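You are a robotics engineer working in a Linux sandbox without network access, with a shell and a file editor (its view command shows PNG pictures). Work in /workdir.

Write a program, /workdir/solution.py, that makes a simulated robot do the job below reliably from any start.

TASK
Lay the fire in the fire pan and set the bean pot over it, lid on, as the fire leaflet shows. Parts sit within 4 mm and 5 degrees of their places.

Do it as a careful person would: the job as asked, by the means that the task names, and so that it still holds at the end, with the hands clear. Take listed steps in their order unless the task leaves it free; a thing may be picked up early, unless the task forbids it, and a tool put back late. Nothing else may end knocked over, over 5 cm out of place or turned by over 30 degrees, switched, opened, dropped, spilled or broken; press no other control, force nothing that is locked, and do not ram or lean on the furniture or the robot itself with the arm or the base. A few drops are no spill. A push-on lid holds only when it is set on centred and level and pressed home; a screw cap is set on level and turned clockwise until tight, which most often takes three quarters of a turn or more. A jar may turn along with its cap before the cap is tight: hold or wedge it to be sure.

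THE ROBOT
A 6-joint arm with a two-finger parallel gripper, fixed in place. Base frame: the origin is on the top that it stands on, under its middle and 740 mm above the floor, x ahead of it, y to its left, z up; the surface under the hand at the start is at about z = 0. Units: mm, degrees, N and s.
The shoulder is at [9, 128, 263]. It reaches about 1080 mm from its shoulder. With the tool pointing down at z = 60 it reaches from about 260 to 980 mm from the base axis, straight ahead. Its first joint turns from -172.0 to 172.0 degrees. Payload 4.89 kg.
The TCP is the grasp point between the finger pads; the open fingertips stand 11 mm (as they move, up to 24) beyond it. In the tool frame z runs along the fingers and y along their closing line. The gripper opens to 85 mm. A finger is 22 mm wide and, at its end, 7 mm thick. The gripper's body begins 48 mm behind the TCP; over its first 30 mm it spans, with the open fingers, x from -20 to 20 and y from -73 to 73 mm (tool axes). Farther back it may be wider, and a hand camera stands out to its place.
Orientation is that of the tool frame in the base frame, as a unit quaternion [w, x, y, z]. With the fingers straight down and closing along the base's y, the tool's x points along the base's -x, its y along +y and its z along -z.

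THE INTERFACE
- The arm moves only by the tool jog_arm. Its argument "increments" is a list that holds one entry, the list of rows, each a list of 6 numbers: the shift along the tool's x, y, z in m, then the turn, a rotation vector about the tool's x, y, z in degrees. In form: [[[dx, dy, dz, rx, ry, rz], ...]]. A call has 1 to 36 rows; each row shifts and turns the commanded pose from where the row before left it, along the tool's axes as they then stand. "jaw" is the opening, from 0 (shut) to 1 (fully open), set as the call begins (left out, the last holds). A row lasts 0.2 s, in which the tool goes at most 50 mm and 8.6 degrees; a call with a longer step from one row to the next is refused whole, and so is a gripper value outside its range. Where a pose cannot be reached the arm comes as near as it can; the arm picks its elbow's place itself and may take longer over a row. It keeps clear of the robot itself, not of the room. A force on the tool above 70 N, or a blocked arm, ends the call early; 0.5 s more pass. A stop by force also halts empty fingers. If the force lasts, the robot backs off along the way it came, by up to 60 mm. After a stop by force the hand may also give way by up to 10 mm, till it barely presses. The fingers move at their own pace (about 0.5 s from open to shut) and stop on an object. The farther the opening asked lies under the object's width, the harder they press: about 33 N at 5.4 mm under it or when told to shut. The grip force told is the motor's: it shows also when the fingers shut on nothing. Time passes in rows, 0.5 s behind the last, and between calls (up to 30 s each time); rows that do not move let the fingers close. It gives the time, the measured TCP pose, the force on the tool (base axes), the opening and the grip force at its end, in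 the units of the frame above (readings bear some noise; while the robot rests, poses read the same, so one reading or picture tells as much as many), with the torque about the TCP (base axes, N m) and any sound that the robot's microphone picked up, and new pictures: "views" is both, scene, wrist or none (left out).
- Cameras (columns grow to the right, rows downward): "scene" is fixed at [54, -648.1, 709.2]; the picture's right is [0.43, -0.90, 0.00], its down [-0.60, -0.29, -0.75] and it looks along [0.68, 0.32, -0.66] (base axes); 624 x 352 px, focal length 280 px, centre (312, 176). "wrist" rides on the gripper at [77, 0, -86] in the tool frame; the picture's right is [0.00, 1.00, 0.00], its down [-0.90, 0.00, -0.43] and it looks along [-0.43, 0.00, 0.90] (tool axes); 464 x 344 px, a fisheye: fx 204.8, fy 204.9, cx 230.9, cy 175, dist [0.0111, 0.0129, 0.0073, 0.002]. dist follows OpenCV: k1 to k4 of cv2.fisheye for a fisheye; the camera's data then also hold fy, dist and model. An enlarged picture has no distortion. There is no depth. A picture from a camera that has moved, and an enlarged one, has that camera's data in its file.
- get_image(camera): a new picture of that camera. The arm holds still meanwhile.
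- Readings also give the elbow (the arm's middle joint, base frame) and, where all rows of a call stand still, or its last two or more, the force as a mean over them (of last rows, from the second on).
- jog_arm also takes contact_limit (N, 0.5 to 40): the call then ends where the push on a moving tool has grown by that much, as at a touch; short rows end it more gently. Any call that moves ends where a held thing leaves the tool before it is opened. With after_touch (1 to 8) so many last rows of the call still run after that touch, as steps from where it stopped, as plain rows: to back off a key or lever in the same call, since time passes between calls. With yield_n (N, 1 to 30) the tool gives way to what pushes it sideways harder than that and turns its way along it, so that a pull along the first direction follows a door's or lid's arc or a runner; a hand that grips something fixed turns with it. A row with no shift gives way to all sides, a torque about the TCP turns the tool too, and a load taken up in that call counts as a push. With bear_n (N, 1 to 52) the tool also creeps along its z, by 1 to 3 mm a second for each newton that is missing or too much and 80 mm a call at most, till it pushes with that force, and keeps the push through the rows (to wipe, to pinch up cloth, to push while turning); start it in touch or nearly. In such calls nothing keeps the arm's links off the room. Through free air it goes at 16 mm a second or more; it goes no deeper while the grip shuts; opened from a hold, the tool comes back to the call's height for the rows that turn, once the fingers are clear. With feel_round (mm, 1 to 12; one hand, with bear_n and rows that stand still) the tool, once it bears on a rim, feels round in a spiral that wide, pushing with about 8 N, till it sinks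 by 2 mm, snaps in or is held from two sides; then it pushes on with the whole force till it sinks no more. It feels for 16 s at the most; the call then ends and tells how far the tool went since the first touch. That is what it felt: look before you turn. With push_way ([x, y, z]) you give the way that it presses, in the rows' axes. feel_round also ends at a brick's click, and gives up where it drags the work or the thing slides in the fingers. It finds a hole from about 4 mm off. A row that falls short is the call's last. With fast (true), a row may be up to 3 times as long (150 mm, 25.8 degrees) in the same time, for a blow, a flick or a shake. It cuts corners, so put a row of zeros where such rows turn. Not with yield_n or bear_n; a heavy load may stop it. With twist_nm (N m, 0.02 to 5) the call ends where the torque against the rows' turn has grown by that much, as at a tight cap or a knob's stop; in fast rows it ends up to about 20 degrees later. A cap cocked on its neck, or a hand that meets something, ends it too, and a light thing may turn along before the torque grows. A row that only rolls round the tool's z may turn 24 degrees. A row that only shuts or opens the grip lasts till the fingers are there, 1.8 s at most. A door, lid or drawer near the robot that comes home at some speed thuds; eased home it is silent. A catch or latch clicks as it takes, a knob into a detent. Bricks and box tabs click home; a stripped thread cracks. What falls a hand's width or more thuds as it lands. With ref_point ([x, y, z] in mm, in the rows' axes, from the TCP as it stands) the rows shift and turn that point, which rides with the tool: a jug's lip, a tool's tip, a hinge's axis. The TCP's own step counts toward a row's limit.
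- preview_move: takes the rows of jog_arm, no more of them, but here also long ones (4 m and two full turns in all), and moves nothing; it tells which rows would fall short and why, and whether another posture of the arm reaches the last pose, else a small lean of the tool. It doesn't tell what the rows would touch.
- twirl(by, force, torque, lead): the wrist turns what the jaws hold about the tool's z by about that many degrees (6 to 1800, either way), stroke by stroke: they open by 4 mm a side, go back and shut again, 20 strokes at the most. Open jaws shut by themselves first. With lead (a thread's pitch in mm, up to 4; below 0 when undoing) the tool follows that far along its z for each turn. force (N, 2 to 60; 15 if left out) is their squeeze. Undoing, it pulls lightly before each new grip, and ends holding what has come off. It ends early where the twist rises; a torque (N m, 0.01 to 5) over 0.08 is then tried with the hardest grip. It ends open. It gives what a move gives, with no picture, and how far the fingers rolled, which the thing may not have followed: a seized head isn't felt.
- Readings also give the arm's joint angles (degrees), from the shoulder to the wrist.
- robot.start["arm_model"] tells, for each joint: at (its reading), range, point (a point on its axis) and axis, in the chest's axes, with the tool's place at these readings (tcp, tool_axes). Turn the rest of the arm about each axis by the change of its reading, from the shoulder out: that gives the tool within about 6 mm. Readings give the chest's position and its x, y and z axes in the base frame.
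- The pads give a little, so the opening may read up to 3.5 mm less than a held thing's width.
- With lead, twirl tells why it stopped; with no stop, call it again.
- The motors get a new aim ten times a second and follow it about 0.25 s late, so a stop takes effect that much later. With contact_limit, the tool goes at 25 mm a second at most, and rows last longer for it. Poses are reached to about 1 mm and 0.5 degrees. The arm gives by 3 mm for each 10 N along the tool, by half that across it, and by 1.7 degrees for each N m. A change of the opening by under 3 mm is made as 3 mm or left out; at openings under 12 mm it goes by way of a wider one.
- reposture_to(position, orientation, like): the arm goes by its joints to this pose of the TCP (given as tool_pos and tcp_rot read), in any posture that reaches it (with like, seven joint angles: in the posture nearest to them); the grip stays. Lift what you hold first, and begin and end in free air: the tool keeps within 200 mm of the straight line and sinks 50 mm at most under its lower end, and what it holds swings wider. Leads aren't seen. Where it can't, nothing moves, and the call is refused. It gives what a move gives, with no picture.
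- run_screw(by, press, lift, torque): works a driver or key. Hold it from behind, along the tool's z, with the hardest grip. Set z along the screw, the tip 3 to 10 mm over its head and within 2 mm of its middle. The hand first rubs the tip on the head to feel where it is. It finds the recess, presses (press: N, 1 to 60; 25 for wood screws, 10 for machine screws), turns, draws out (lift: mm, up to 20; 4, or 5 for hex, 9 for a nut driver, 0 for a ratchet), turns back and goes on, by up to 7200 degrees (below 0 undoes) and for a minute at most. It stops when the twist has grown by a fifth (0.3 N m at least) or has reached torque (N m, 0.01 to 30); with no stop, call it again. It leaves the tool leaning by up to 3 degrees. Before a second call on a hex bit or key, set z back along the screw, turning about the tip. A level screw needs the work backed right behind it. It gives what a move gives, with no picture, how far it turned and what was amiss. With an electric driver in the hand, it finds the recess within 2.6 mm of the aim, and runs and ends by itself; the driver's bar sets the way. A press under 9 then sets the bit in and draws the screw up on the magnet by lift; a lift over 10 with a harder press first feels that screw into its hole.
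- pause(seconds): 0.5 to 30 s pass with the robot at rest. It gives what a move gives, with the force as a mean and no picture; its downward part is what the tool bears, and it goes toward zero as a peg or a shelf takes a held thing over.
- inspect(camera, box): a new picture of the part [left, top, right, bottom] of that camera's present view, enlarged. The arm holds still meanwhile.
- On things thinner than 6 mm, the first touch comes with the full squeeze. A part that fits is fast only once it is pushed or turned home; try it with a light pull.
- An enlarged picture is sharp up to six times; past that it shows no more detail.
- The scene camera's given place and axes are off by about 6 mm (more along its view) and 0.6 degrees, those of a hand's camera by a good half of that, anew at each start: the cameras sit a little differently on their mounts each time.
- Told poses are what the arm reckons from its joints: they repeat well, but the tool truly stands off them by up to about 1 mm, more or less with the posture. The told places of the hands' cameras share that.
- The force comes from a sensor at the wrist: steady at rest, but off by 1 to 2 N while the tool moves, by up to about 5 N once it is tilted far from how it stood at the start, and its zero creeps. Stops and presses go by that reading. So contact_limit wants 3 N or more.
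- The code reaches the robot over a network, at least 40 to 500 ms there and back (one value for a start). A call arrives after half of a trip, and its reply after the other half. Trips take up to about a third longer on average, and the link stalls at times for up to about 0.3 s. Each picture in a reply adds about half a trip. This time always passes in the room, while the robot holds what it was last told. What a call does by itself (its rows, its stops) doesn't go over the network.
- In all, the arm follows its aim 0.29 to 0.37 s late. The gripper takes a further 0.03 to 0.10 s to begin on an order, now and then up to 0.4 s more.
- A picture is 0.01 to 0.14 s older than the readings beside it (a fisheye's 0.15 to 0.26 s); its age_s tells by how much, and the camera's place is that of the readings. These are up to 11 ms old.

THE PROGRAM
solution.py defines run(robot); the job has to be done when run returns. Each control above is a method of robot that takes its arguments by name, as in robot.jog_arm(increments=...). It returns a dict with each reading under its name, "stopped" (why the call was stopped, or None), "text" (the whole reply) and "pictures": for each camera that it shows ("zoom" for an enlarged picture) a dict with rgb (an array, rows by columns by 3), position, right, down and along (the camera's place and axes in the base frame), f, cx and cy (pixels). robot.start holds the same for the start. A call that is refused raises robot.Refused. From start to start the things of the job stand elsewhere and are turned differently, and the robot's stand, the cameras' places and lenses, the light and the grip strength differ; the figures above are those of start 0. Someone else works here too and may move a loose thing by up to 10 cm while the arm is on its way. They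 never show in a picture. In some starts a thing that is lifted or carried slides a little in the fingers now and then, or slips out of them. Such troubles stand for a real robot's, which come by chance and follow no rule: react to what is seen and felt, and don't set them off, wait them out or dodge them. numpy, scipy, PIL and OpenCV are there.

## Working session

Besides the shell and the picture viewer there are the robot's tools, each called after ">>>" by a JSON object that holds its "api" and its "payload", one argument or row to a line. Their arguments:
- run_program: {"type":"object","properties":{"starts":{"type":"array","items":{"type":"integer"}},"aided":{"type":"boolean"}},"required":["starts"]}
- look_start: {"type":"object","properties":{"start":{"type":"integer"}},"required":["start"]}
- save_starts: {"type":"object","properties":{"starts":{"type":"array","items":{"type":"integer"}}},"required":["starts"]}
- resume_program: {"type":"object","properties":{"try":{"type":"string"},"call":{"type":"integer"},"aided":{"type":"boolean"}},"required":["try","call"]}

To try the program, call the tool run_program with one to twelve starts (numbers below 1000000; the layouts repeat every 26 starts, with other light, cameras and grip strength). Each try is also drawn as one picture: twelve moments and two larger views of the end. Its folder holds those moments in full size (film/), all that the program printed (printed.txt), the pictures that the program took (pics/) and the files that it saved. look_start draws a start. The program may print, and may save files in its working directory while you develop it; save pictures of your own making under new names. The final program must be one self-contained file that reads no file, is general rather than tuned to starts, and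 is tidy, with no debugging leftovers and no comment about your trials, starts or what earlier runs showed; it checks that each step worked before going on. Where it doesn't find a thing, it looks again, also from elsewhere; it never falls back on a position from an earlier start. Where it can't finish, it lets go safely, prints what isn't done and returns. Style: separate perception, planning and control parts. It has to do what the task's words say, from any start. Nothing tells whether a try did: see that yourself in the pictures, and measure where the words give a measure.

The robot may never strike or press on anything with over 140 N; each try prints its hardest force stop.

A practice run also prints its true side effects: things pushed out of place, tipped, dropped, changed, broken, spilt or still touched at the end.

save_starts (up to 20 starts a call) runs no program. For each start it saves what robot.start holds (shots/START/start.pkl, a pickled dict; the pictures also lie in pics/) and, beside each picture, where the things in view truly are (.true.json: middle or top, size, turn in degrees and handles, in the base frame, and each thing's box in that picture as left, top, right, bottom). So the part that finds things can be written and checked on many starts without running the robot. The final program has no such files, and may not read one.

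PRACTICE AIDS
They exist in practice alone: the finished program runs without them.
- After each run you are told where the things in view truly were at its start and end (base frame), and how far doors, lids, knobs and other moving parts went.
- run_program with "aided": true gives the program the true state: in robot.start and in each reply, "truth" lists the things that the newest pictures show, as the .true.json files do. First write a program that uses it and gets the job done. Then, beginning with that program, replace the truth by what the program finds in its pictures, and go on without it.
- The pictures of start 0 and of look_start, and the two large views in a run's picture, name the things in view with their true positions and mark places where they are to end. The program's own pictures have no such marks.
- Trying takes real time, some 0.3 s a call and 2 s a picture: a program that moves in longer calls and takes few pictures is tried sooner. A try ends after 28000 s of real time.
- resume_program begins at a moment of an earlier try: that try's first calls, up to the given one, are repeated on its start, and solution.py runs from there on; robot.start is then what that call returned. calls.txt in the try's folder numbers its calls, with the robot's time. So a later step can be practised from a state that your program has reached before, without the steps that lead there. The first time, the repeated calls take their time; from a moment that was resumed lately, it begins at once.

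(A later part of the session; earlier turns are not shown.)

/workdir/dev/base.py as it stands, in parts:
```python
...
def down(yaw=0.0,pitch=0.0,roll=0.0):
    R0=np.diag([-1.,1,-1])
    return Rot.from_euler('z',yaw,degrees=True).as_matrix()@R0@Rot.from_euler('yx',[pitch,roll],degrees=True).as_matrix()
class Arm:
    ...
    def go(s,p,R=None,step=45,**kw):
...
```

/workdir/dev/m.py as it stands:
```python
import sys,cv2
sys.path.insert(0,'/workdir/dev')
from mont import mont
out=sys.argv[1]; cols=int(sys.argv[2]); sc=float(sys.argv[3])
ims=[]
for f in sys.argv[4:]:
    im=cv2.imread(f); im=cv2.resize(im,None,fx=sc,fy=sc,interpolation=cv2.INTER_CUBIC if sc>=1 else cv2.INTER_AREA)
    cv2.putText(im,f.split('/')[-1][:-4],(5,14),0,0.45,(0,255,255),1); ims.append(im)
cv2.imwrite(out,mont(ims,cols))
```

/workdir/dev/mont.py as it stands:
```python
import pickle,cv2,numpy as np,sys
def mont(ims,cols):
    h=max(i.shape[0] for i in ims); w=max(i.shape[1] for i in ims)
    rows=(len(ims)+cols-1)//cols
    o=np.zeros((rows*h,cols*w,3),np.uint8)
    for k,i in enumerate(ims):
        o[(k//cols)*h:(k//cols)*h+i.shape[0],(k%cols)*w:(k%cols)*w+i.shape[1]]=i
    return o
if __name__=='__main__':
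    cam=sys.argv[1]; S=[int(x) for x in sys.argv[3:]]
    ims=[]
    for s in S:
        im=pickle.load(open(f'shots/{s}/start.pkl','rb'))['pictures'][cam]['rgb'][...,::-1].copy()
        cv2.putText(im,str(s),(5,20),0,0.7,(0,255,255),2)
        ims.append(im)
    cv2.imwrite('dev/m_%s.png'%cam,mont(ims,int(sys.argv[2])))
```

```bash
cd /workdir; cat > dev/stitch.py <<'E'
import cv2,json,glob,numpy as np
def load(f):
    c=json.load(open(f[:-3]+'json'));c['im']=cv2.imread(f)
    c['R']=np.array([c['right'],c['down'],c['along']]);c['p']=np.array(c['position']);return c
A=[load(f) for f in sorted(glob.glob('runs/005_start3/pics/*zoom.png'))]
B=[load(f) for f in sorted(glob.glob('runs/006_start3/pics/*zoom.png'))]
sift=cv2.SIFT_create()
def feats(L):
    rays=[];ds=[];ps=[]
    for c in L:
        k,d=sift.detectAndCompute(c['im'],None)
        if d is None: continue
        uv=np.array([x.pt for x in k]); r=np.c_[(uv-[c['cx'],c['cy']])/c['f'],np.ones(len(uv))]@c['R']
        rays.append(r/np.linalg.norm(r,axis=1)[:,None]);ds.append(d);ps.append(np.tile(c['p'],(len(uv),1)))
    return np.vstack(rays),np.vstack(ds),np.vstack(ps)
F=[feats(A),feats(B[:9]),feats(B[9:])]
P=[]
for i,j in((0,1),(0,2),(1,2)):
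    m=cv2.BFMatcher().match(F[i][1],F[j][1])
    for x in m:
        if x.distance>200: continue
        a,b=F[i][0][x.queryIdx],F[j][0][x.trainIdx];p,q=F[i][2][x.queryIdx],F[j][2][x.trainIdx]
        t=np.linalg.lstsq(np.c_[a,-b],q-p,rcond=None)[0]
        if np.linalg.norm(p+a*t[0]-q-b*t[1])<1.5 and 100<t[0]<500: P.append(p+a*t[0])
P=np.array(P);best=None
rng=np.random.default_rng(0)
for it in range(2000):
    s=P[rng.choice(len(P),3,replace=False)];n=np.cross(s[1]-s[0],s[2]-s[0]);n/=np.linalg.norm(n)+1e-9
    inl=abs((P-s[0])@n)<2
    if np.linalg.norm(n)>.5 and (best is None or inl.sum()>best.sum()):best=inl
Q=P[best];c0=Q.mean(0);n=np.linalg.svd(Q-c0)[2][2]
if n[1]>0:n=-n
print(len(P),len(Q),c0,n)
ex=np.cross([0,0,1],n);ex/=np.linalg.norm(ex);ey=np.cross(n,ex)
print(ex,ey)
S=8
def render(L,name):
    W,H=480*S,380*S
    out=np.zeros((H,W,3),np.uint8)
    T=np.c_[ex/S,-ey/S,c0-ex*240+ey*190]
    for c in L:
        K=np.array([[c['f'],0,c['cx']],[0,c['f'],c['cy']],[0,0,1]])
        M=K@c['R']@(T-np.c_[np.zeros((3,2)),c['p']])
        w=cv2.warpPerspective(c['im'],M,(W,H),flags=cv2.INTER_CUBIC|cv2.WARP_INVERSE_MAP)
        m=cv2.warpPerspective(np.ones(c['im'].shape[:2],np.uint8),M,(W,H),flags=cv2.INTER_NEAREST|cv2.WARP_INVERSE_MAP)
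        m=cv2.erode(m,np.ones((7,7)));out[m>0]=w[m>0]
    cv2.imwrite(name,out)
render(A,'dev/leafA.png');render(B[:9],'dev/leafB.png');render(B[9:],'dev/leafC.png')
E
python3 dev/stitch.py; python3 dev/m.py dev/a.png 2 0.25 dev/leafA.png dev/leafB.png dev/leafC.png
```

```text
4110 3859 [646.58009051 319.72770736  96.33628272] [-0.07519353 -0.86483397  0.49639514]
[ 0.99624153 -0.08661884  0.        ] [0.04299717 0.49452945 0.86809669]
```

View /workdir/dev/a.png

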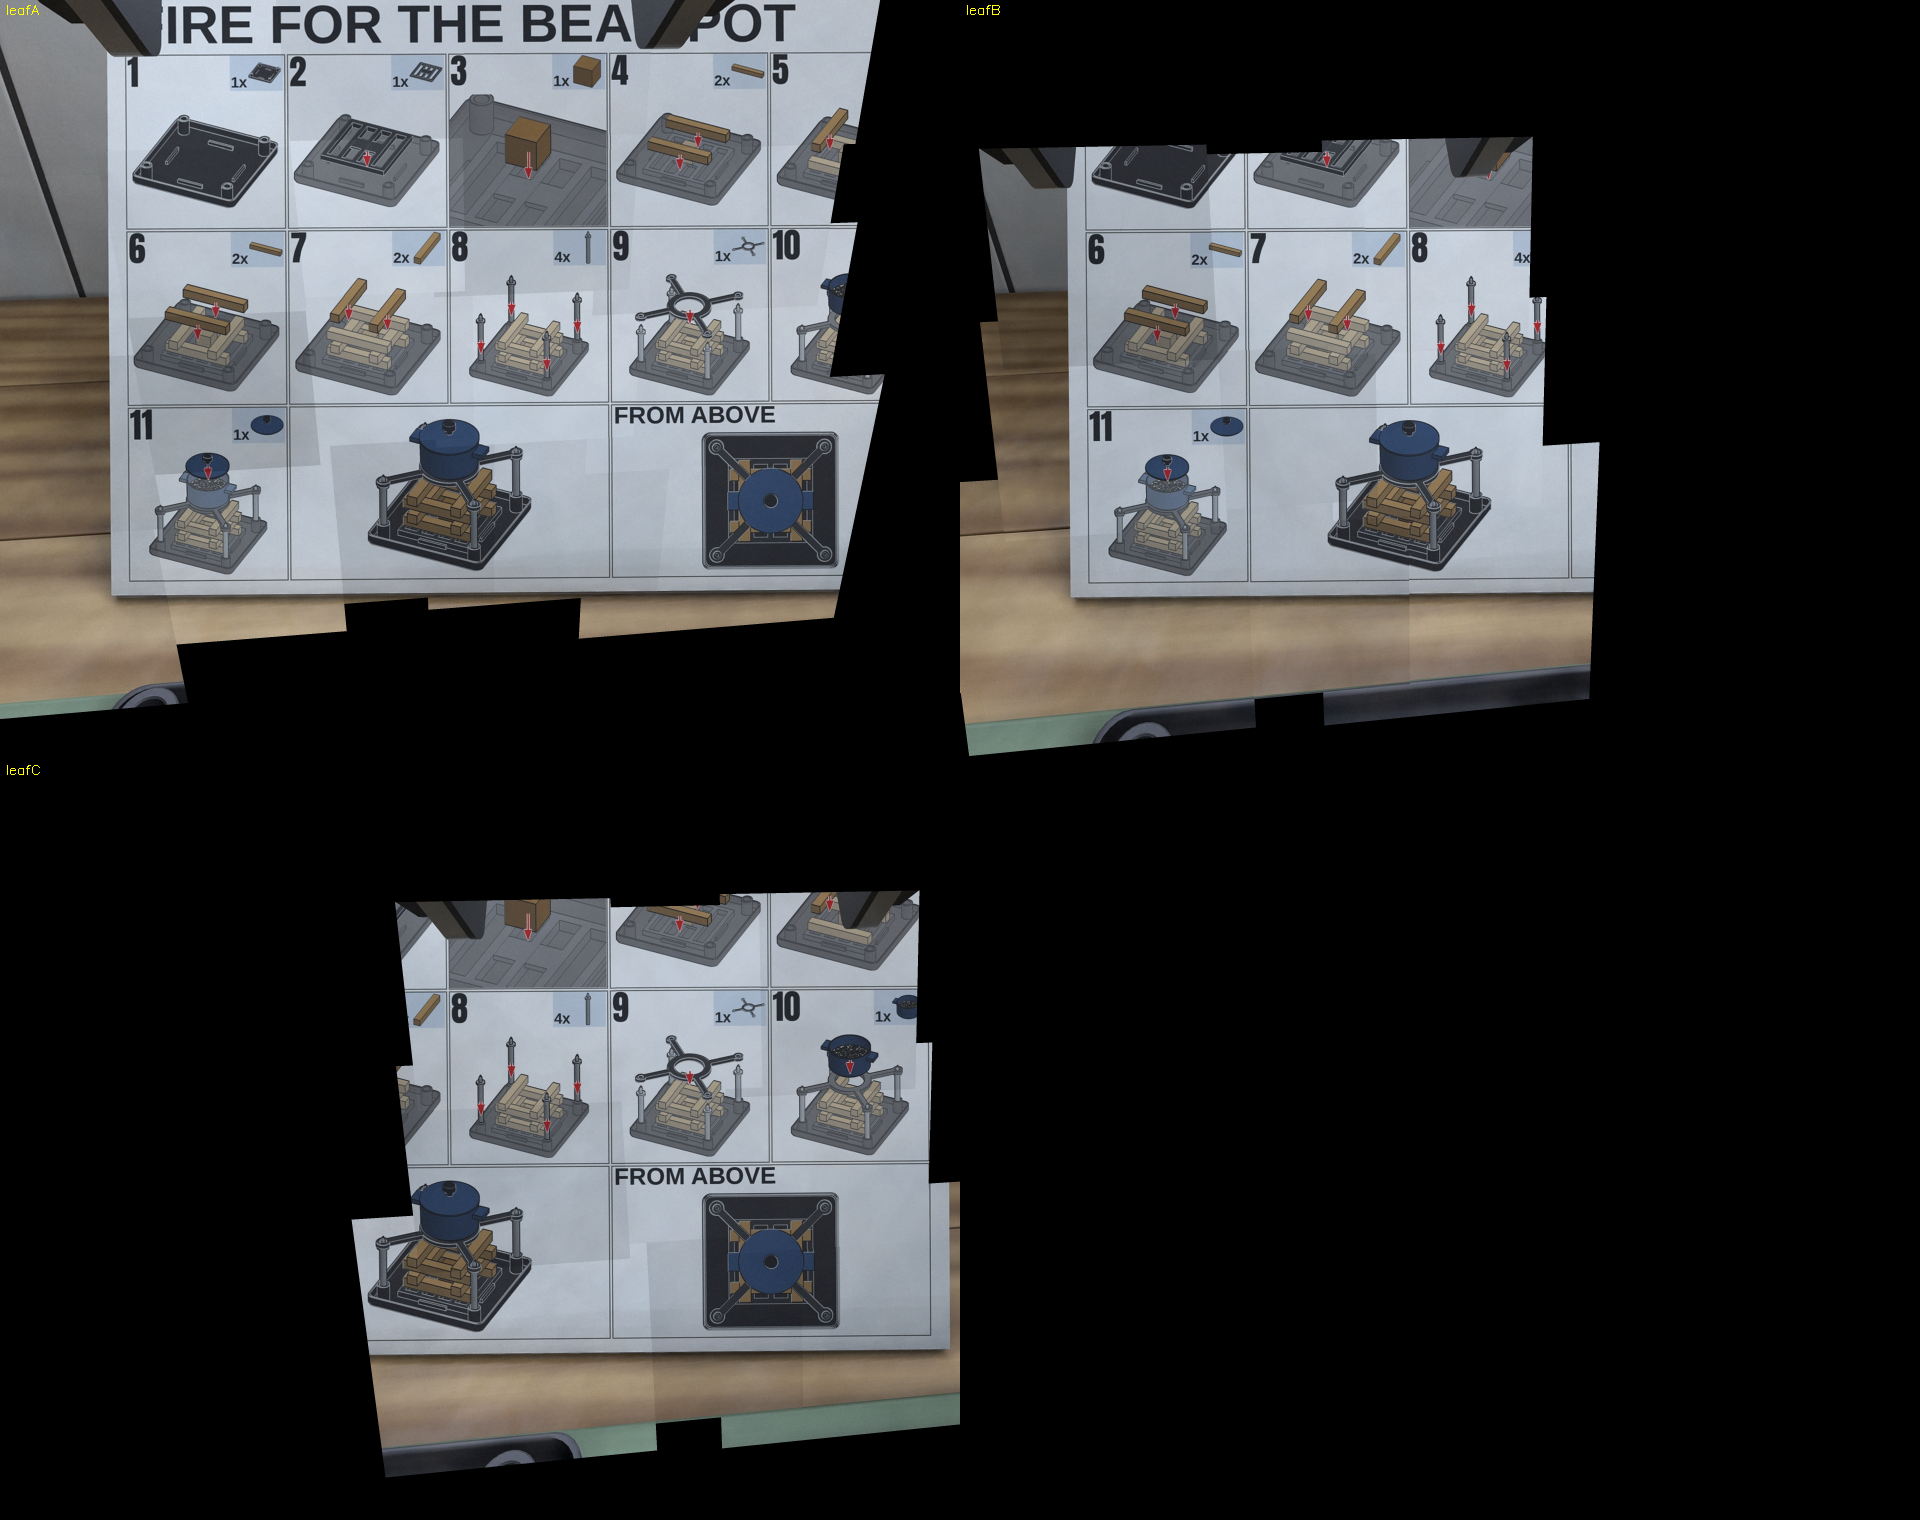

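```bash
cd /workdir; python3 -c "
import cv2,numpy as np
C=cv2.imread('dev/leafC.png');B=cv2.imread('dev/leafB.png')
g=lambda x:np.clip(255*(x/255.)**0.6*1.1,0,255).astype(np.uint8)
a=cv2.resize(C[1700:2310,2780:3390],None,fx=2.5,fy=2.5,interpolation=cv2.INTER_CUBIC);cv2.imwrite('dev/a.png',g(a))
a=cv2.resize(B[1650:2310,1440:2160],None,fx=2.4,fy=2.4,interpolation=cv2.INTER_CUBIC);cv2.imwrite('dev/b.png',g(a))
"
```

```text
(no output)
```

View /workdir/dev/a.png

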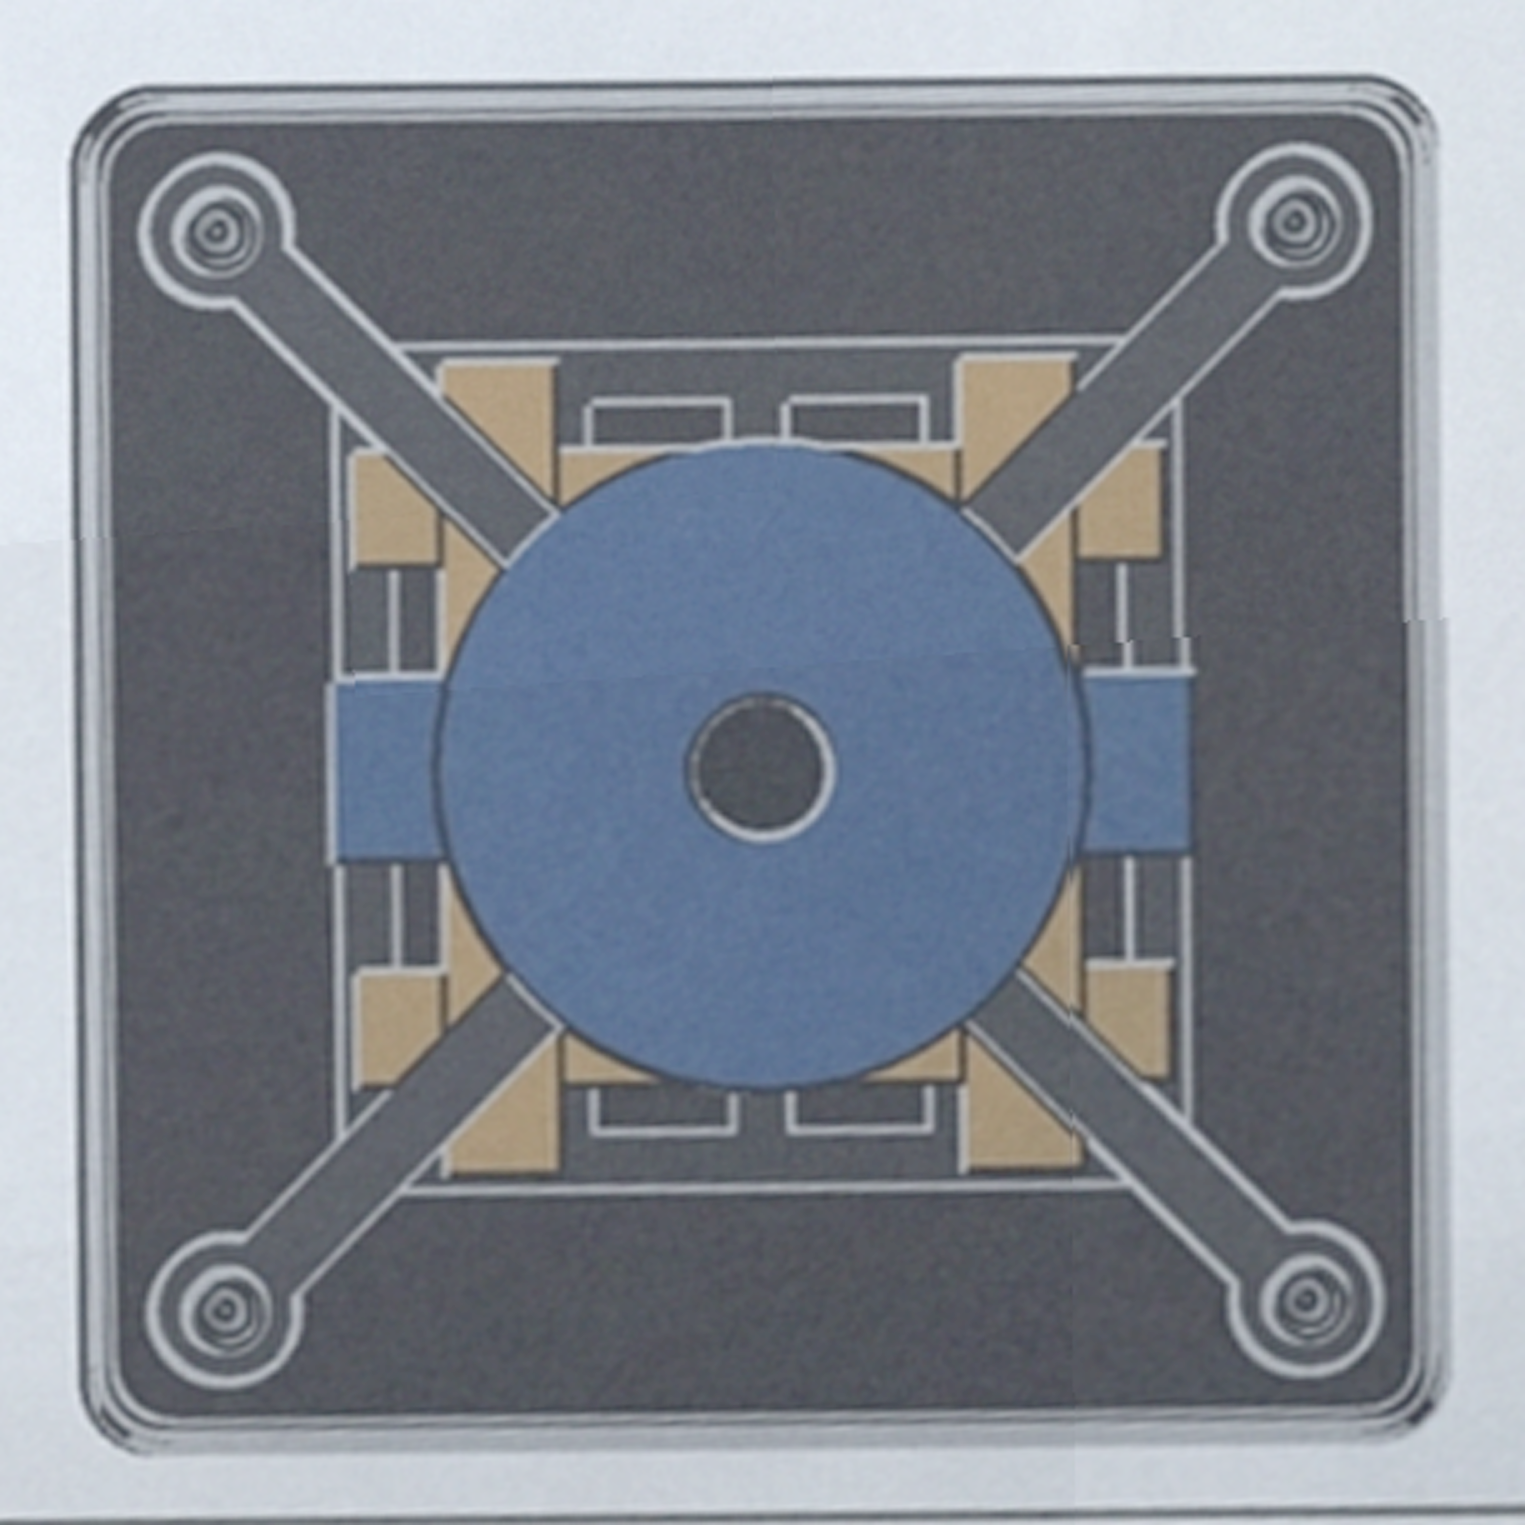

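View /workdir/dev/b.png

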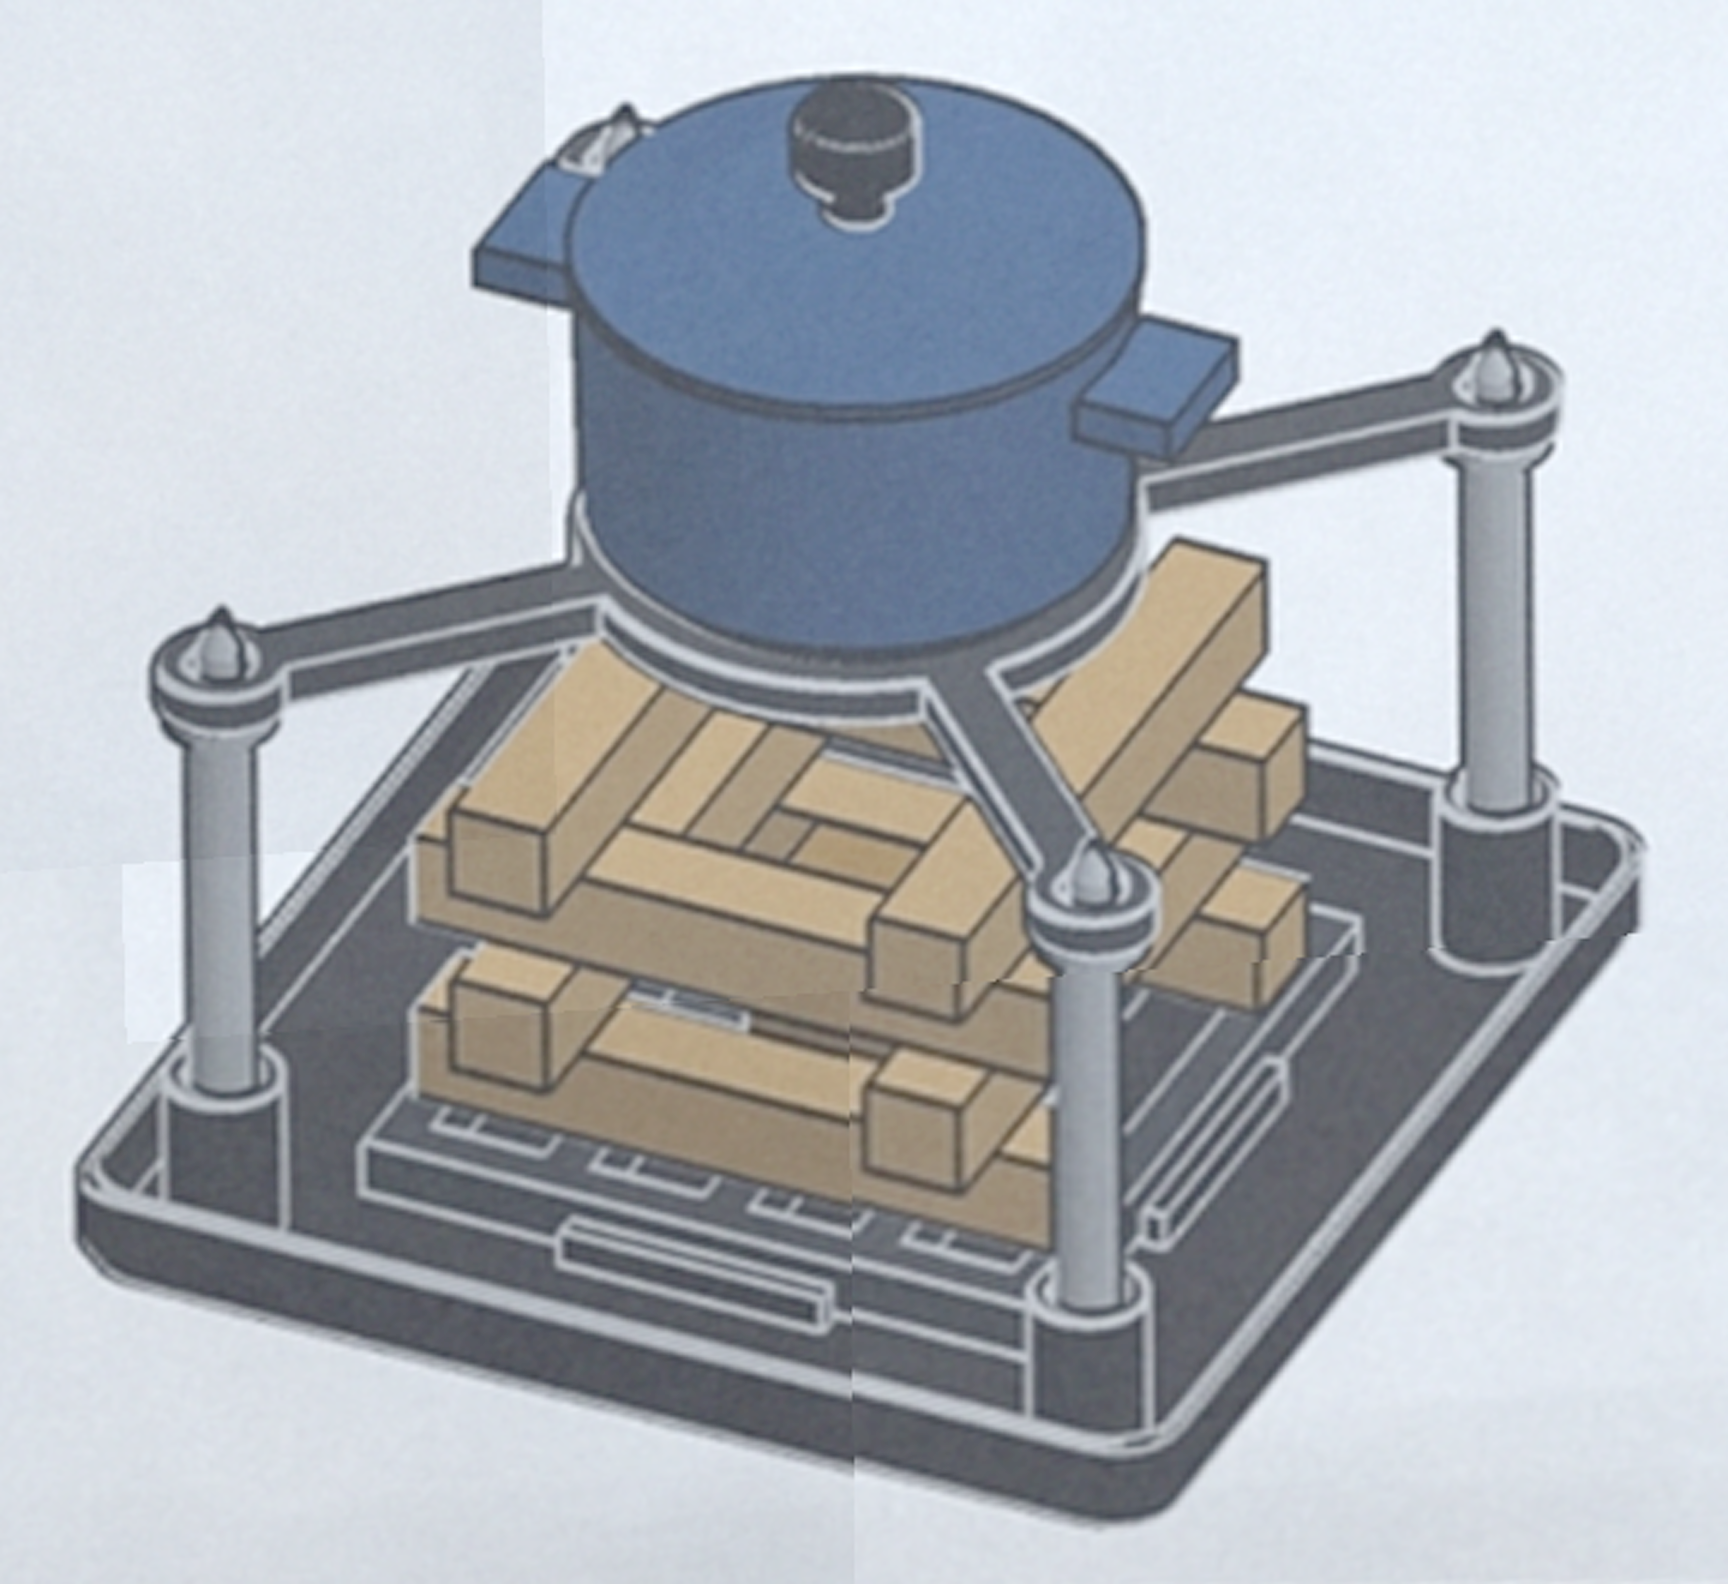

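```bash
cd /workdir; cat >> dev/base.py <<'E'
CAMP=np.array([77.,0,-86]); CAMA=np.array([-0.4287,0,0.9035])
def proj(pic,P):
    d=np.atleast_2d(np.array(P,float))-pic['position']; x,y,z=d@pic['right'],d@pic['down'],d@pic['along']
    if 'dist' not in pic: return np.c_[pic['cx']+pic['f']*x/z,pic['cy']+pic['f']*y/z]
    r=np.maximum(np.hypot(x,y),1e-9); th=np.arctan2(r,z); k=pic['dist']
    td=th*(1+k[0]*th**2+k[1]*th**4+k[2]*th**6+k[3]*th**8)
    return np.c_[pic['cx']+pic['f']*td*x/r,pic['cy']+pic['fy']*td*y/r]
def look(a,P,dist,R,half,off=15):
    # target appears 'off' degrees above the picture centre
    ang=np.radians(25.4-off); d=R@np.array([-np.sin(ang),0,np.cos(ang)])
    tcp=np.array(P)-d*dist-R@CAMP
    print('tcp',tcp.round())
    r=a.go(tcp,R)
    v=175-204.8*np.radians(off)
    z=a.r.inspect(camera='wrist',box=[int(231-half),int(v-half),int(231+half),int(v+half)])
    return z
E
cat dev/base.py > solution.py; cat >> solution.py <<'E'
def run(robot):
    a=Arm(robot)
    look(a,[610,143,20],330,down(0,0),85,25)
    look(a,[610,143,20],330,down(90,0),85,25)
    look(a,[610,143,20],300,down(90,-30),90,15)
    look(a,[800,143,20],280,down(90,0),70,25)
    look(a,[800,143,20],280,down(90,-30),70,15)
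    look(a,[950,133,50],280,down(0,-25),60,15)
    look(a,[950,133,50],280,down(60,-45),60,15)
    a.go([600,0,300],down(90,-20))
    look(a,[430,115,80],340,down(0,50),75,15)
    look(a,[430,33,80],260,down(90,-50),60,15)
    a.go([430,0,300],down(90,0))
    look(a,[280,123,25],340,down(90,0),80,25)
    look(a,[280,123,25],340,down(90,-30),80,15)
    look(a,[265,-54,25],260,down(90,0),50,25)
    look(a,[265,-54,25],260,down(90,-55),50,15)
    look(a,[367,-79,25],260,down(90,0),50,25)
E
```

```text
(no output)
```

>>> {"api": "run_program", "payload": {
  "starts": [3]
}}

```text
start 3: the program ran to its end; ended at 44 s after 30 calls; force stops 0; side effects: bf leg3 is still touched; picture: runs/007_start3/film.png
truly, at the start (base frame, mm): fire grate middle [800.0, 143.0, 18.0], turned 0.0 degrees; fire starter middle [367.0, -79.0, 27.0], turned 130.0 degrees; kindling stick middle [476.0, -37.0, 21.0], turned -180.0 degrees; kindling stick middle [513.0, -103.0, 21.0], turned -22.0 degrees; kindling stick middle [790.0, 10.0, 21.0], turned 0.0 degrees; kindling stick middle [790.0, -39.0, 21.0], turned 0.0 degrees; kindling stick middle [790.0, -88.0, 21.0], turned 0.0 degrees; kindling stick middle [947.0, 10.0, 21.0], turned 0.0 degrees; kindling stick middle [947.0, -39.0, 21.0], turned 0.0 degrees; kindling stick middle [947.0, -88.0, 21.0], turned 0.0 degrees; steel leg middle [430.0, 33.0, 76.0], turned 0.0 degrees; steel leg middle [430.0, 88.0, 76.0], turned 0.0 degrees; steel leg middle [430.0, 143.0, 76.0], turned 0.0 degrees; steel leg middle [430.0, 198.0, 76.0], turned 0.0 degrees; pot ring middle [280.0, 123.0, 25.0], turned 0.0 degrees; blue bean pot middle [950.0, 133.0, 40.0], turned 0.0 degrees
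truly, at the end (base frame, mm): fire grate middle [800.0, 143.0, 18.0], turned 0.0 degrees; fire starter middle [367.0, -79.0, 27.0], turned 130.0 degrees; kindling stick middle [476.0, -37.0, 21.0], turned -180.0 degrees; kindling stick middle [513.0, -103.0, 21.0], turned -22.0 degrees; kindling stick middle [790.0, 10.0, 21.0], turned 0.0 degrees; kindling stick middle [790.0, -39.0, 21.0], turned 0.0 degrees; kindling stick middle [790.0, -88.0, 21.0], turned 0.0 degrees; kindling stick middle [947.0, 10.0, 21.0], turned 0.0 degrees; kindling stick middle [947.0, -39.0, 21.0], turned 0.0 degrees; kindling stick middle [947.0, -88.0, 21.0], turned 0.0 degrees; steel leg middle [430.0, 33.0, 76.0], turned 0.0 degrees; steel leg middle [430.0, 88.0, 76.0], turned 0.0 degrees; steel leg middle [430.0, 143.0, 76.0], turned 0.0 degrees; steel leg middle [435.0, 198.0, 76.0], turned 1.0 degrees; pot ring middle [280.0, 123.0, 25.0], turned 0.0 degrees; blue bean pot middle [950.0, 133.0, 40.0], turned 0.0 degrees
tcp [685. 143. 264.]
tcp [610. 218. 264.]
tcp [610.  58. 212.]
tcp [800. 218. 214.]
tcp [800.  71. 197.]
tcp [894. 133. 233.]
tcp [892.  33. 203.]
tcp [630. 115. 228.]
tcp [430. -78. 212.]
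tcp [280. 198. 279.]
tcp [280.  12. 248.]
tcp [265.  21. 199.]
tcp [ 265. -176.  147.]
tcp [367.  -4. 199.]
```

```bash
cd /workdir; python3 dev/m.py dev/a.png 4 1 runs/007_start3/pics/*zoom.png
```

```text
(no output)
```

View /workdir/dev/a.png

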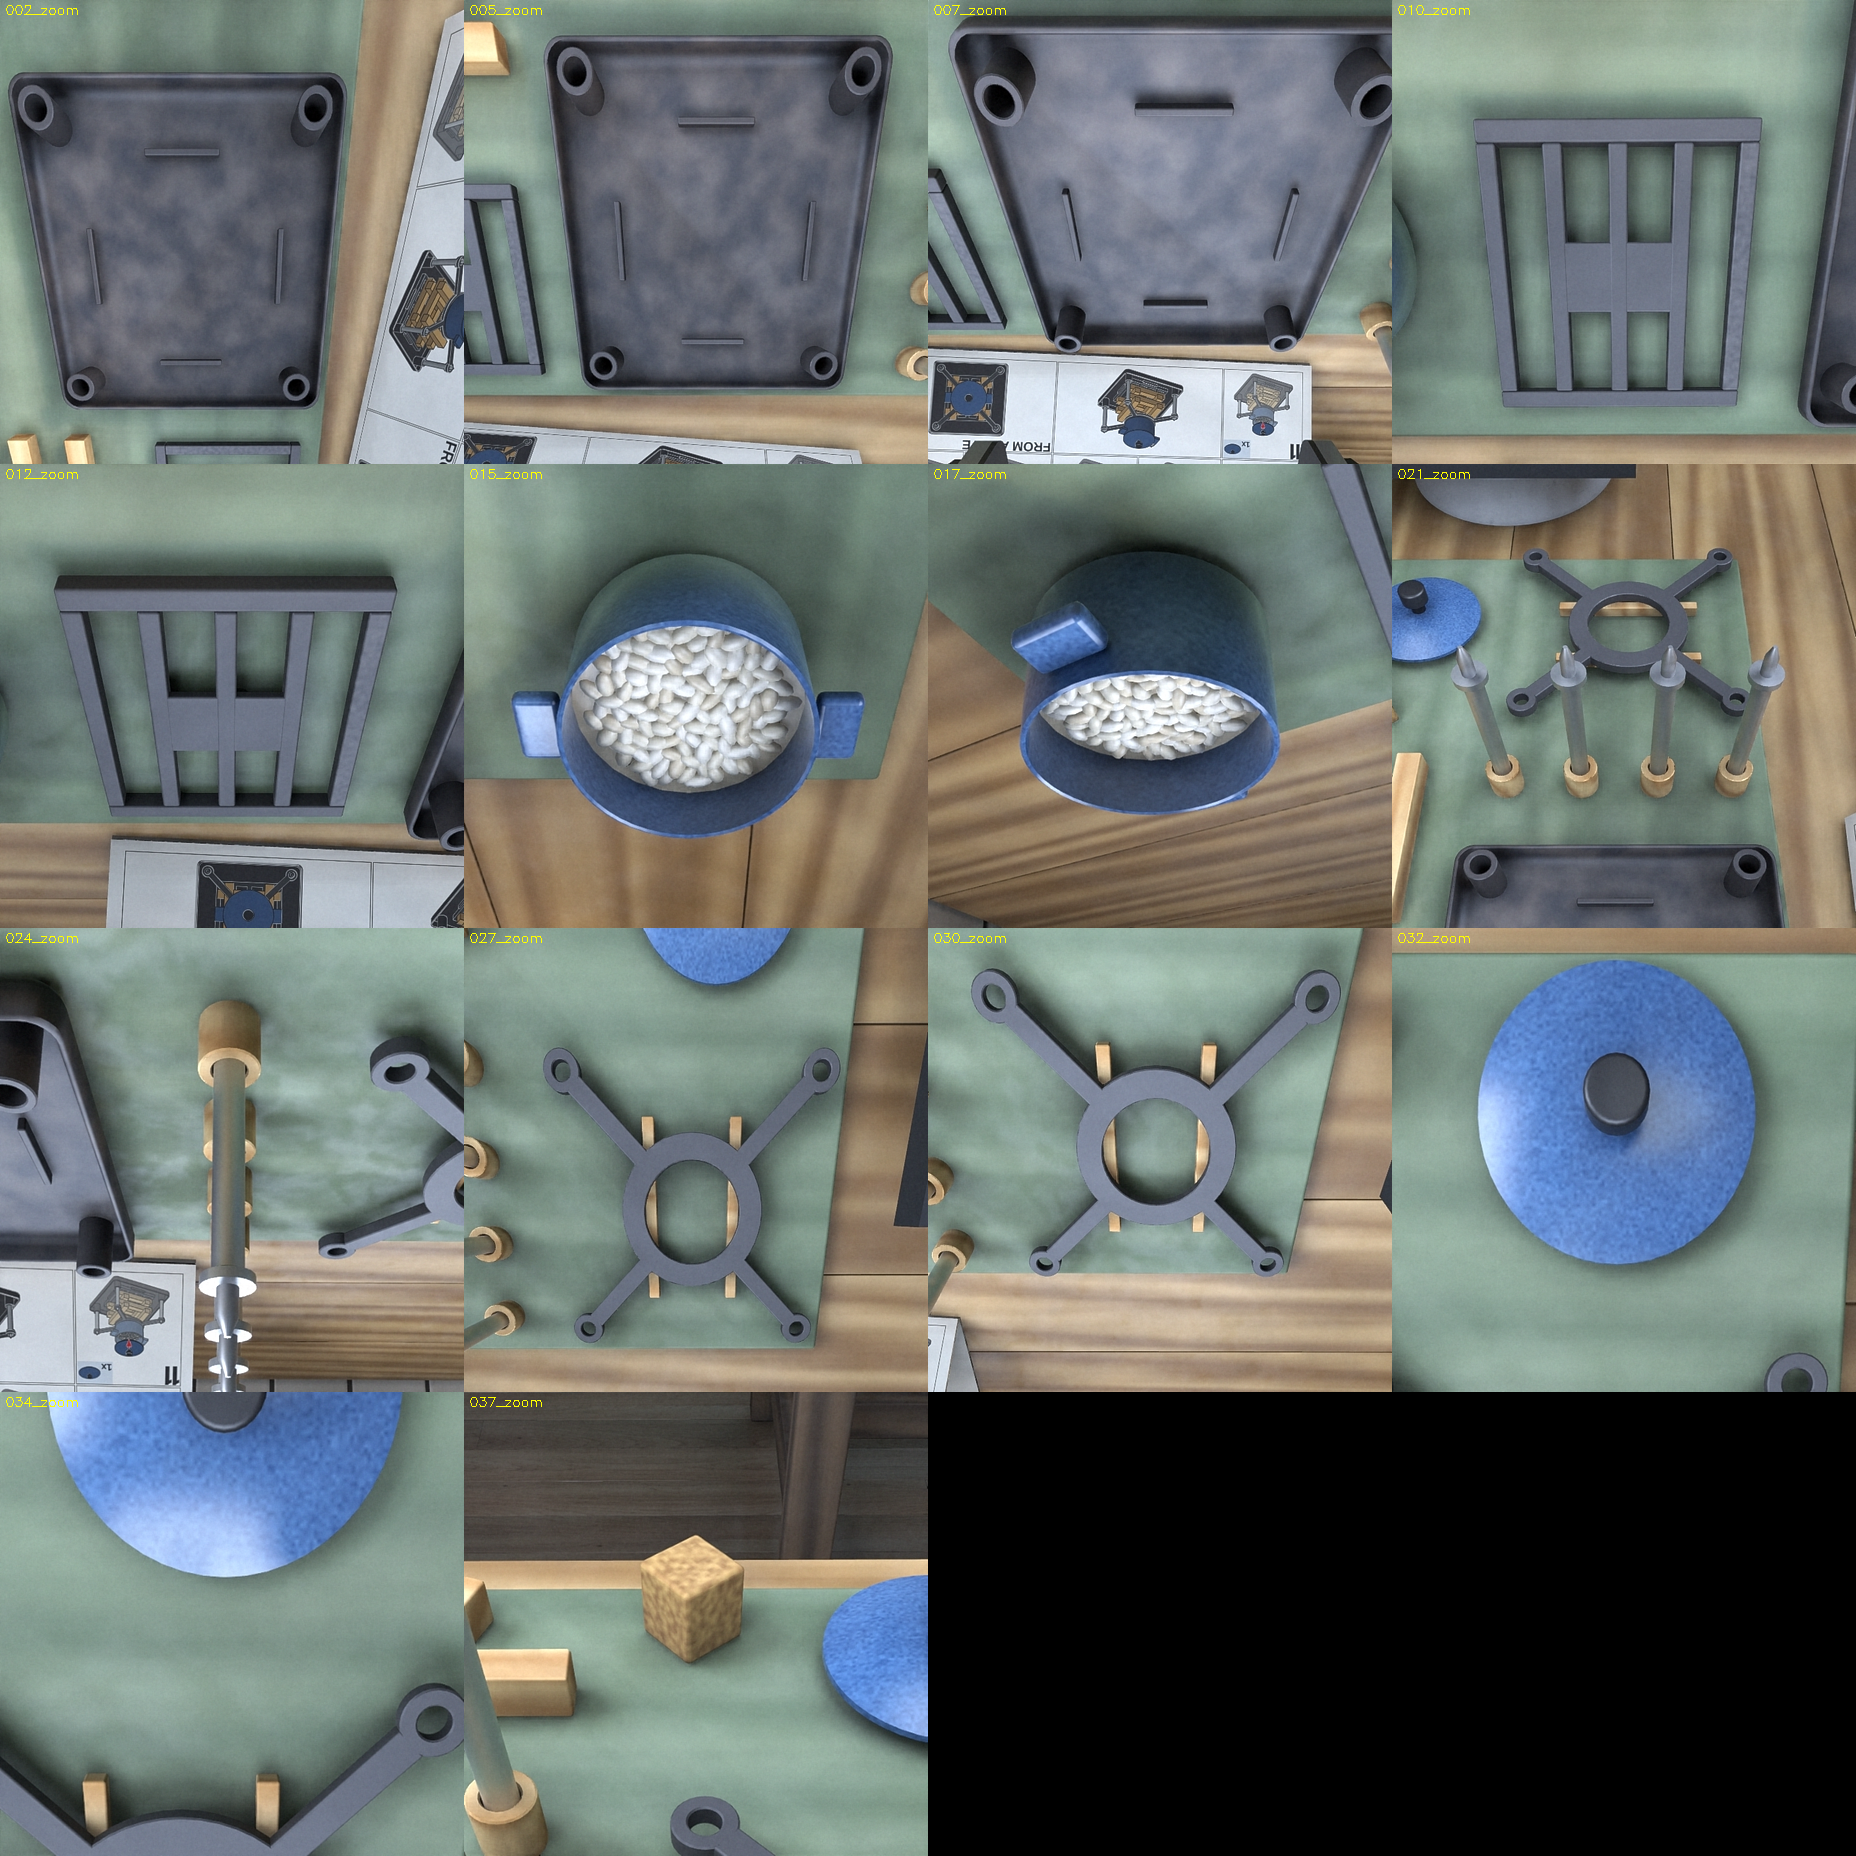

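View /workdir/runs/007_start3/film.png

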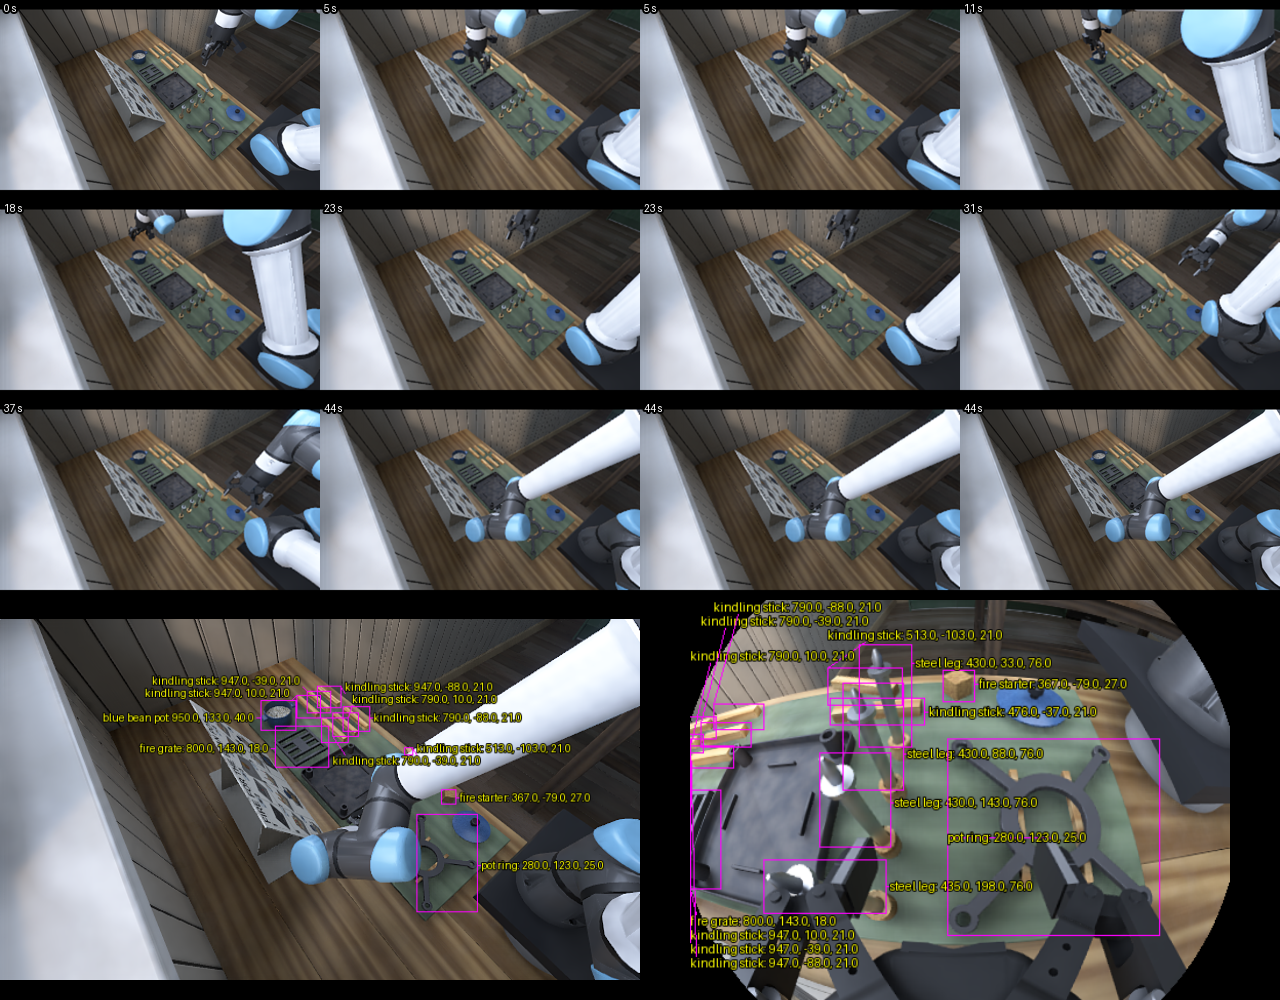

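```bash
cd /workdir; cat runs/007_start3/calls.txt | tail -12; for f in runs/007_start3/pics/03*zoom.json; do cat $f; echo; done
```

```text
19 31.4 s inspect
20 33.6 s jog_arm
21 35.6 s jog_arm
22 35.7 s inspect
23 37.1 s jog_arm
24 37.3 s inspect
25 38.9 s jog_arm
26 39.0 s inspect
27 40.5 s jog_arm
28 40.6 s inspect
29 43.7 s jog_arm
30 43.8 s inspect
{"position": [279.6, -5.0, 321.2], "right": [-1.0, -0.0015, -0.0015], "down": [-0.0021, 0.7398, 0.6728], "along": [0.0001, 0.6728, -0.7398], "f": 483.2, "cx": 231.6, "cy": 393.8, "age_s": 0.183}
{"position": [265.5, 36.2, 312.6], "right": [-1.0, 0.0002, -0.0009], "down": [-0.0001, 0.9776, 0.2105], "along": [0.001, 0.2105, -0.9776], "f": 742.3, "cx": 231.2, "cy": 610.3, "age_s": 0.173}
{"position": [265.2, -42.7, 293.6], "right": [-1.0, -0.0027, -0.0018], "down": [-0.0032, 0.8918, 0.4524], "along": [0.0004, 0.4524, -0.8918], "f": 850.0, "cx": 231.3, "cy": 480.4, "age_s": 0.161}
{"position": [368.0, 203.4, 216.3], "right": [-1.0, 0.0006, -0.0045], "down": [0.0027, 0.885, -0.4656], "along": [0.0037, -0.4656, -0.885], "f": 742.3, "cx": 231.2, "cy": 610.3, "age_s": 0.179}
```

```bash
cd /workdir; cat dev/base.py > solution.py; cat >> solution.py <<'E'
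def run(robot):
    a=Arm(robot)
    sc=robot.start['pictures']['scene']
    P=sc['position']+np.array([60,430,-200.])
    P=np.array([470,-150,330.])
    d=P-sc['position']; yaw=np.degrees(np.arctan2(d[1],d[0]))
    print(yaw)
    def shot(h=45,up=55):
        u,v=proj(sc,P+[0,0,up])[0]
        robot.inspect(camera='scene',box=[int(u-h),int(v-h),int(u+h),int(v+h)])
    # tool axis perpendicular to the view ray
    el=np.degrees(np.arctan2(-(d[2]+55),np.hypot(d[0],d[1])))
    R=down(yaw,el)
    print(R,R[:,2]@(d+[0,0,55]))
    R=down(yaw,el) if abs(R[:,2]@(d+[0,0,55]))<20 else down(yaw,-el)
    for w in (85,30,18,0):
        r=a.go(P,R,jaw=w/85); r=robot.jog_arm(increments=[[[0]*6]*3]); print(r['text'])
        shot(48)
        robot.inspect(camera='wrist',box=[131,140,331,340])
    R2=R@Rot.from_euler('z',90,degrees=True).as_matrix()
    r=a.go(P,R2,jaw=30/85); shot(60,70); shot(110,120)
    r=a.go([450,0,250],down(0)); print(r['text'])
    for tgt,Rr in (([215,-4,200],down(0)),([215,-4,60],down(0)),([215,-4,60],down(0,20)),([215,-4,60],down(0,35)),([230,73,45],down(0)),([271,73,45],down(0)),([1027,59,35],down(0)),([1060,59,35],down(0))):
        rows,_,_=a.rows([([tgt[0],tgt[1],250],Rr),(tgt,Rr)])
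        r=robot.preview_move(increments=[[[float(x) for x in r] for r in rows]]); print(tgt,len(rows),r)
    r=a.go([215,-4,250],down(0)); print(r)
E
```

```text
(no output)
```

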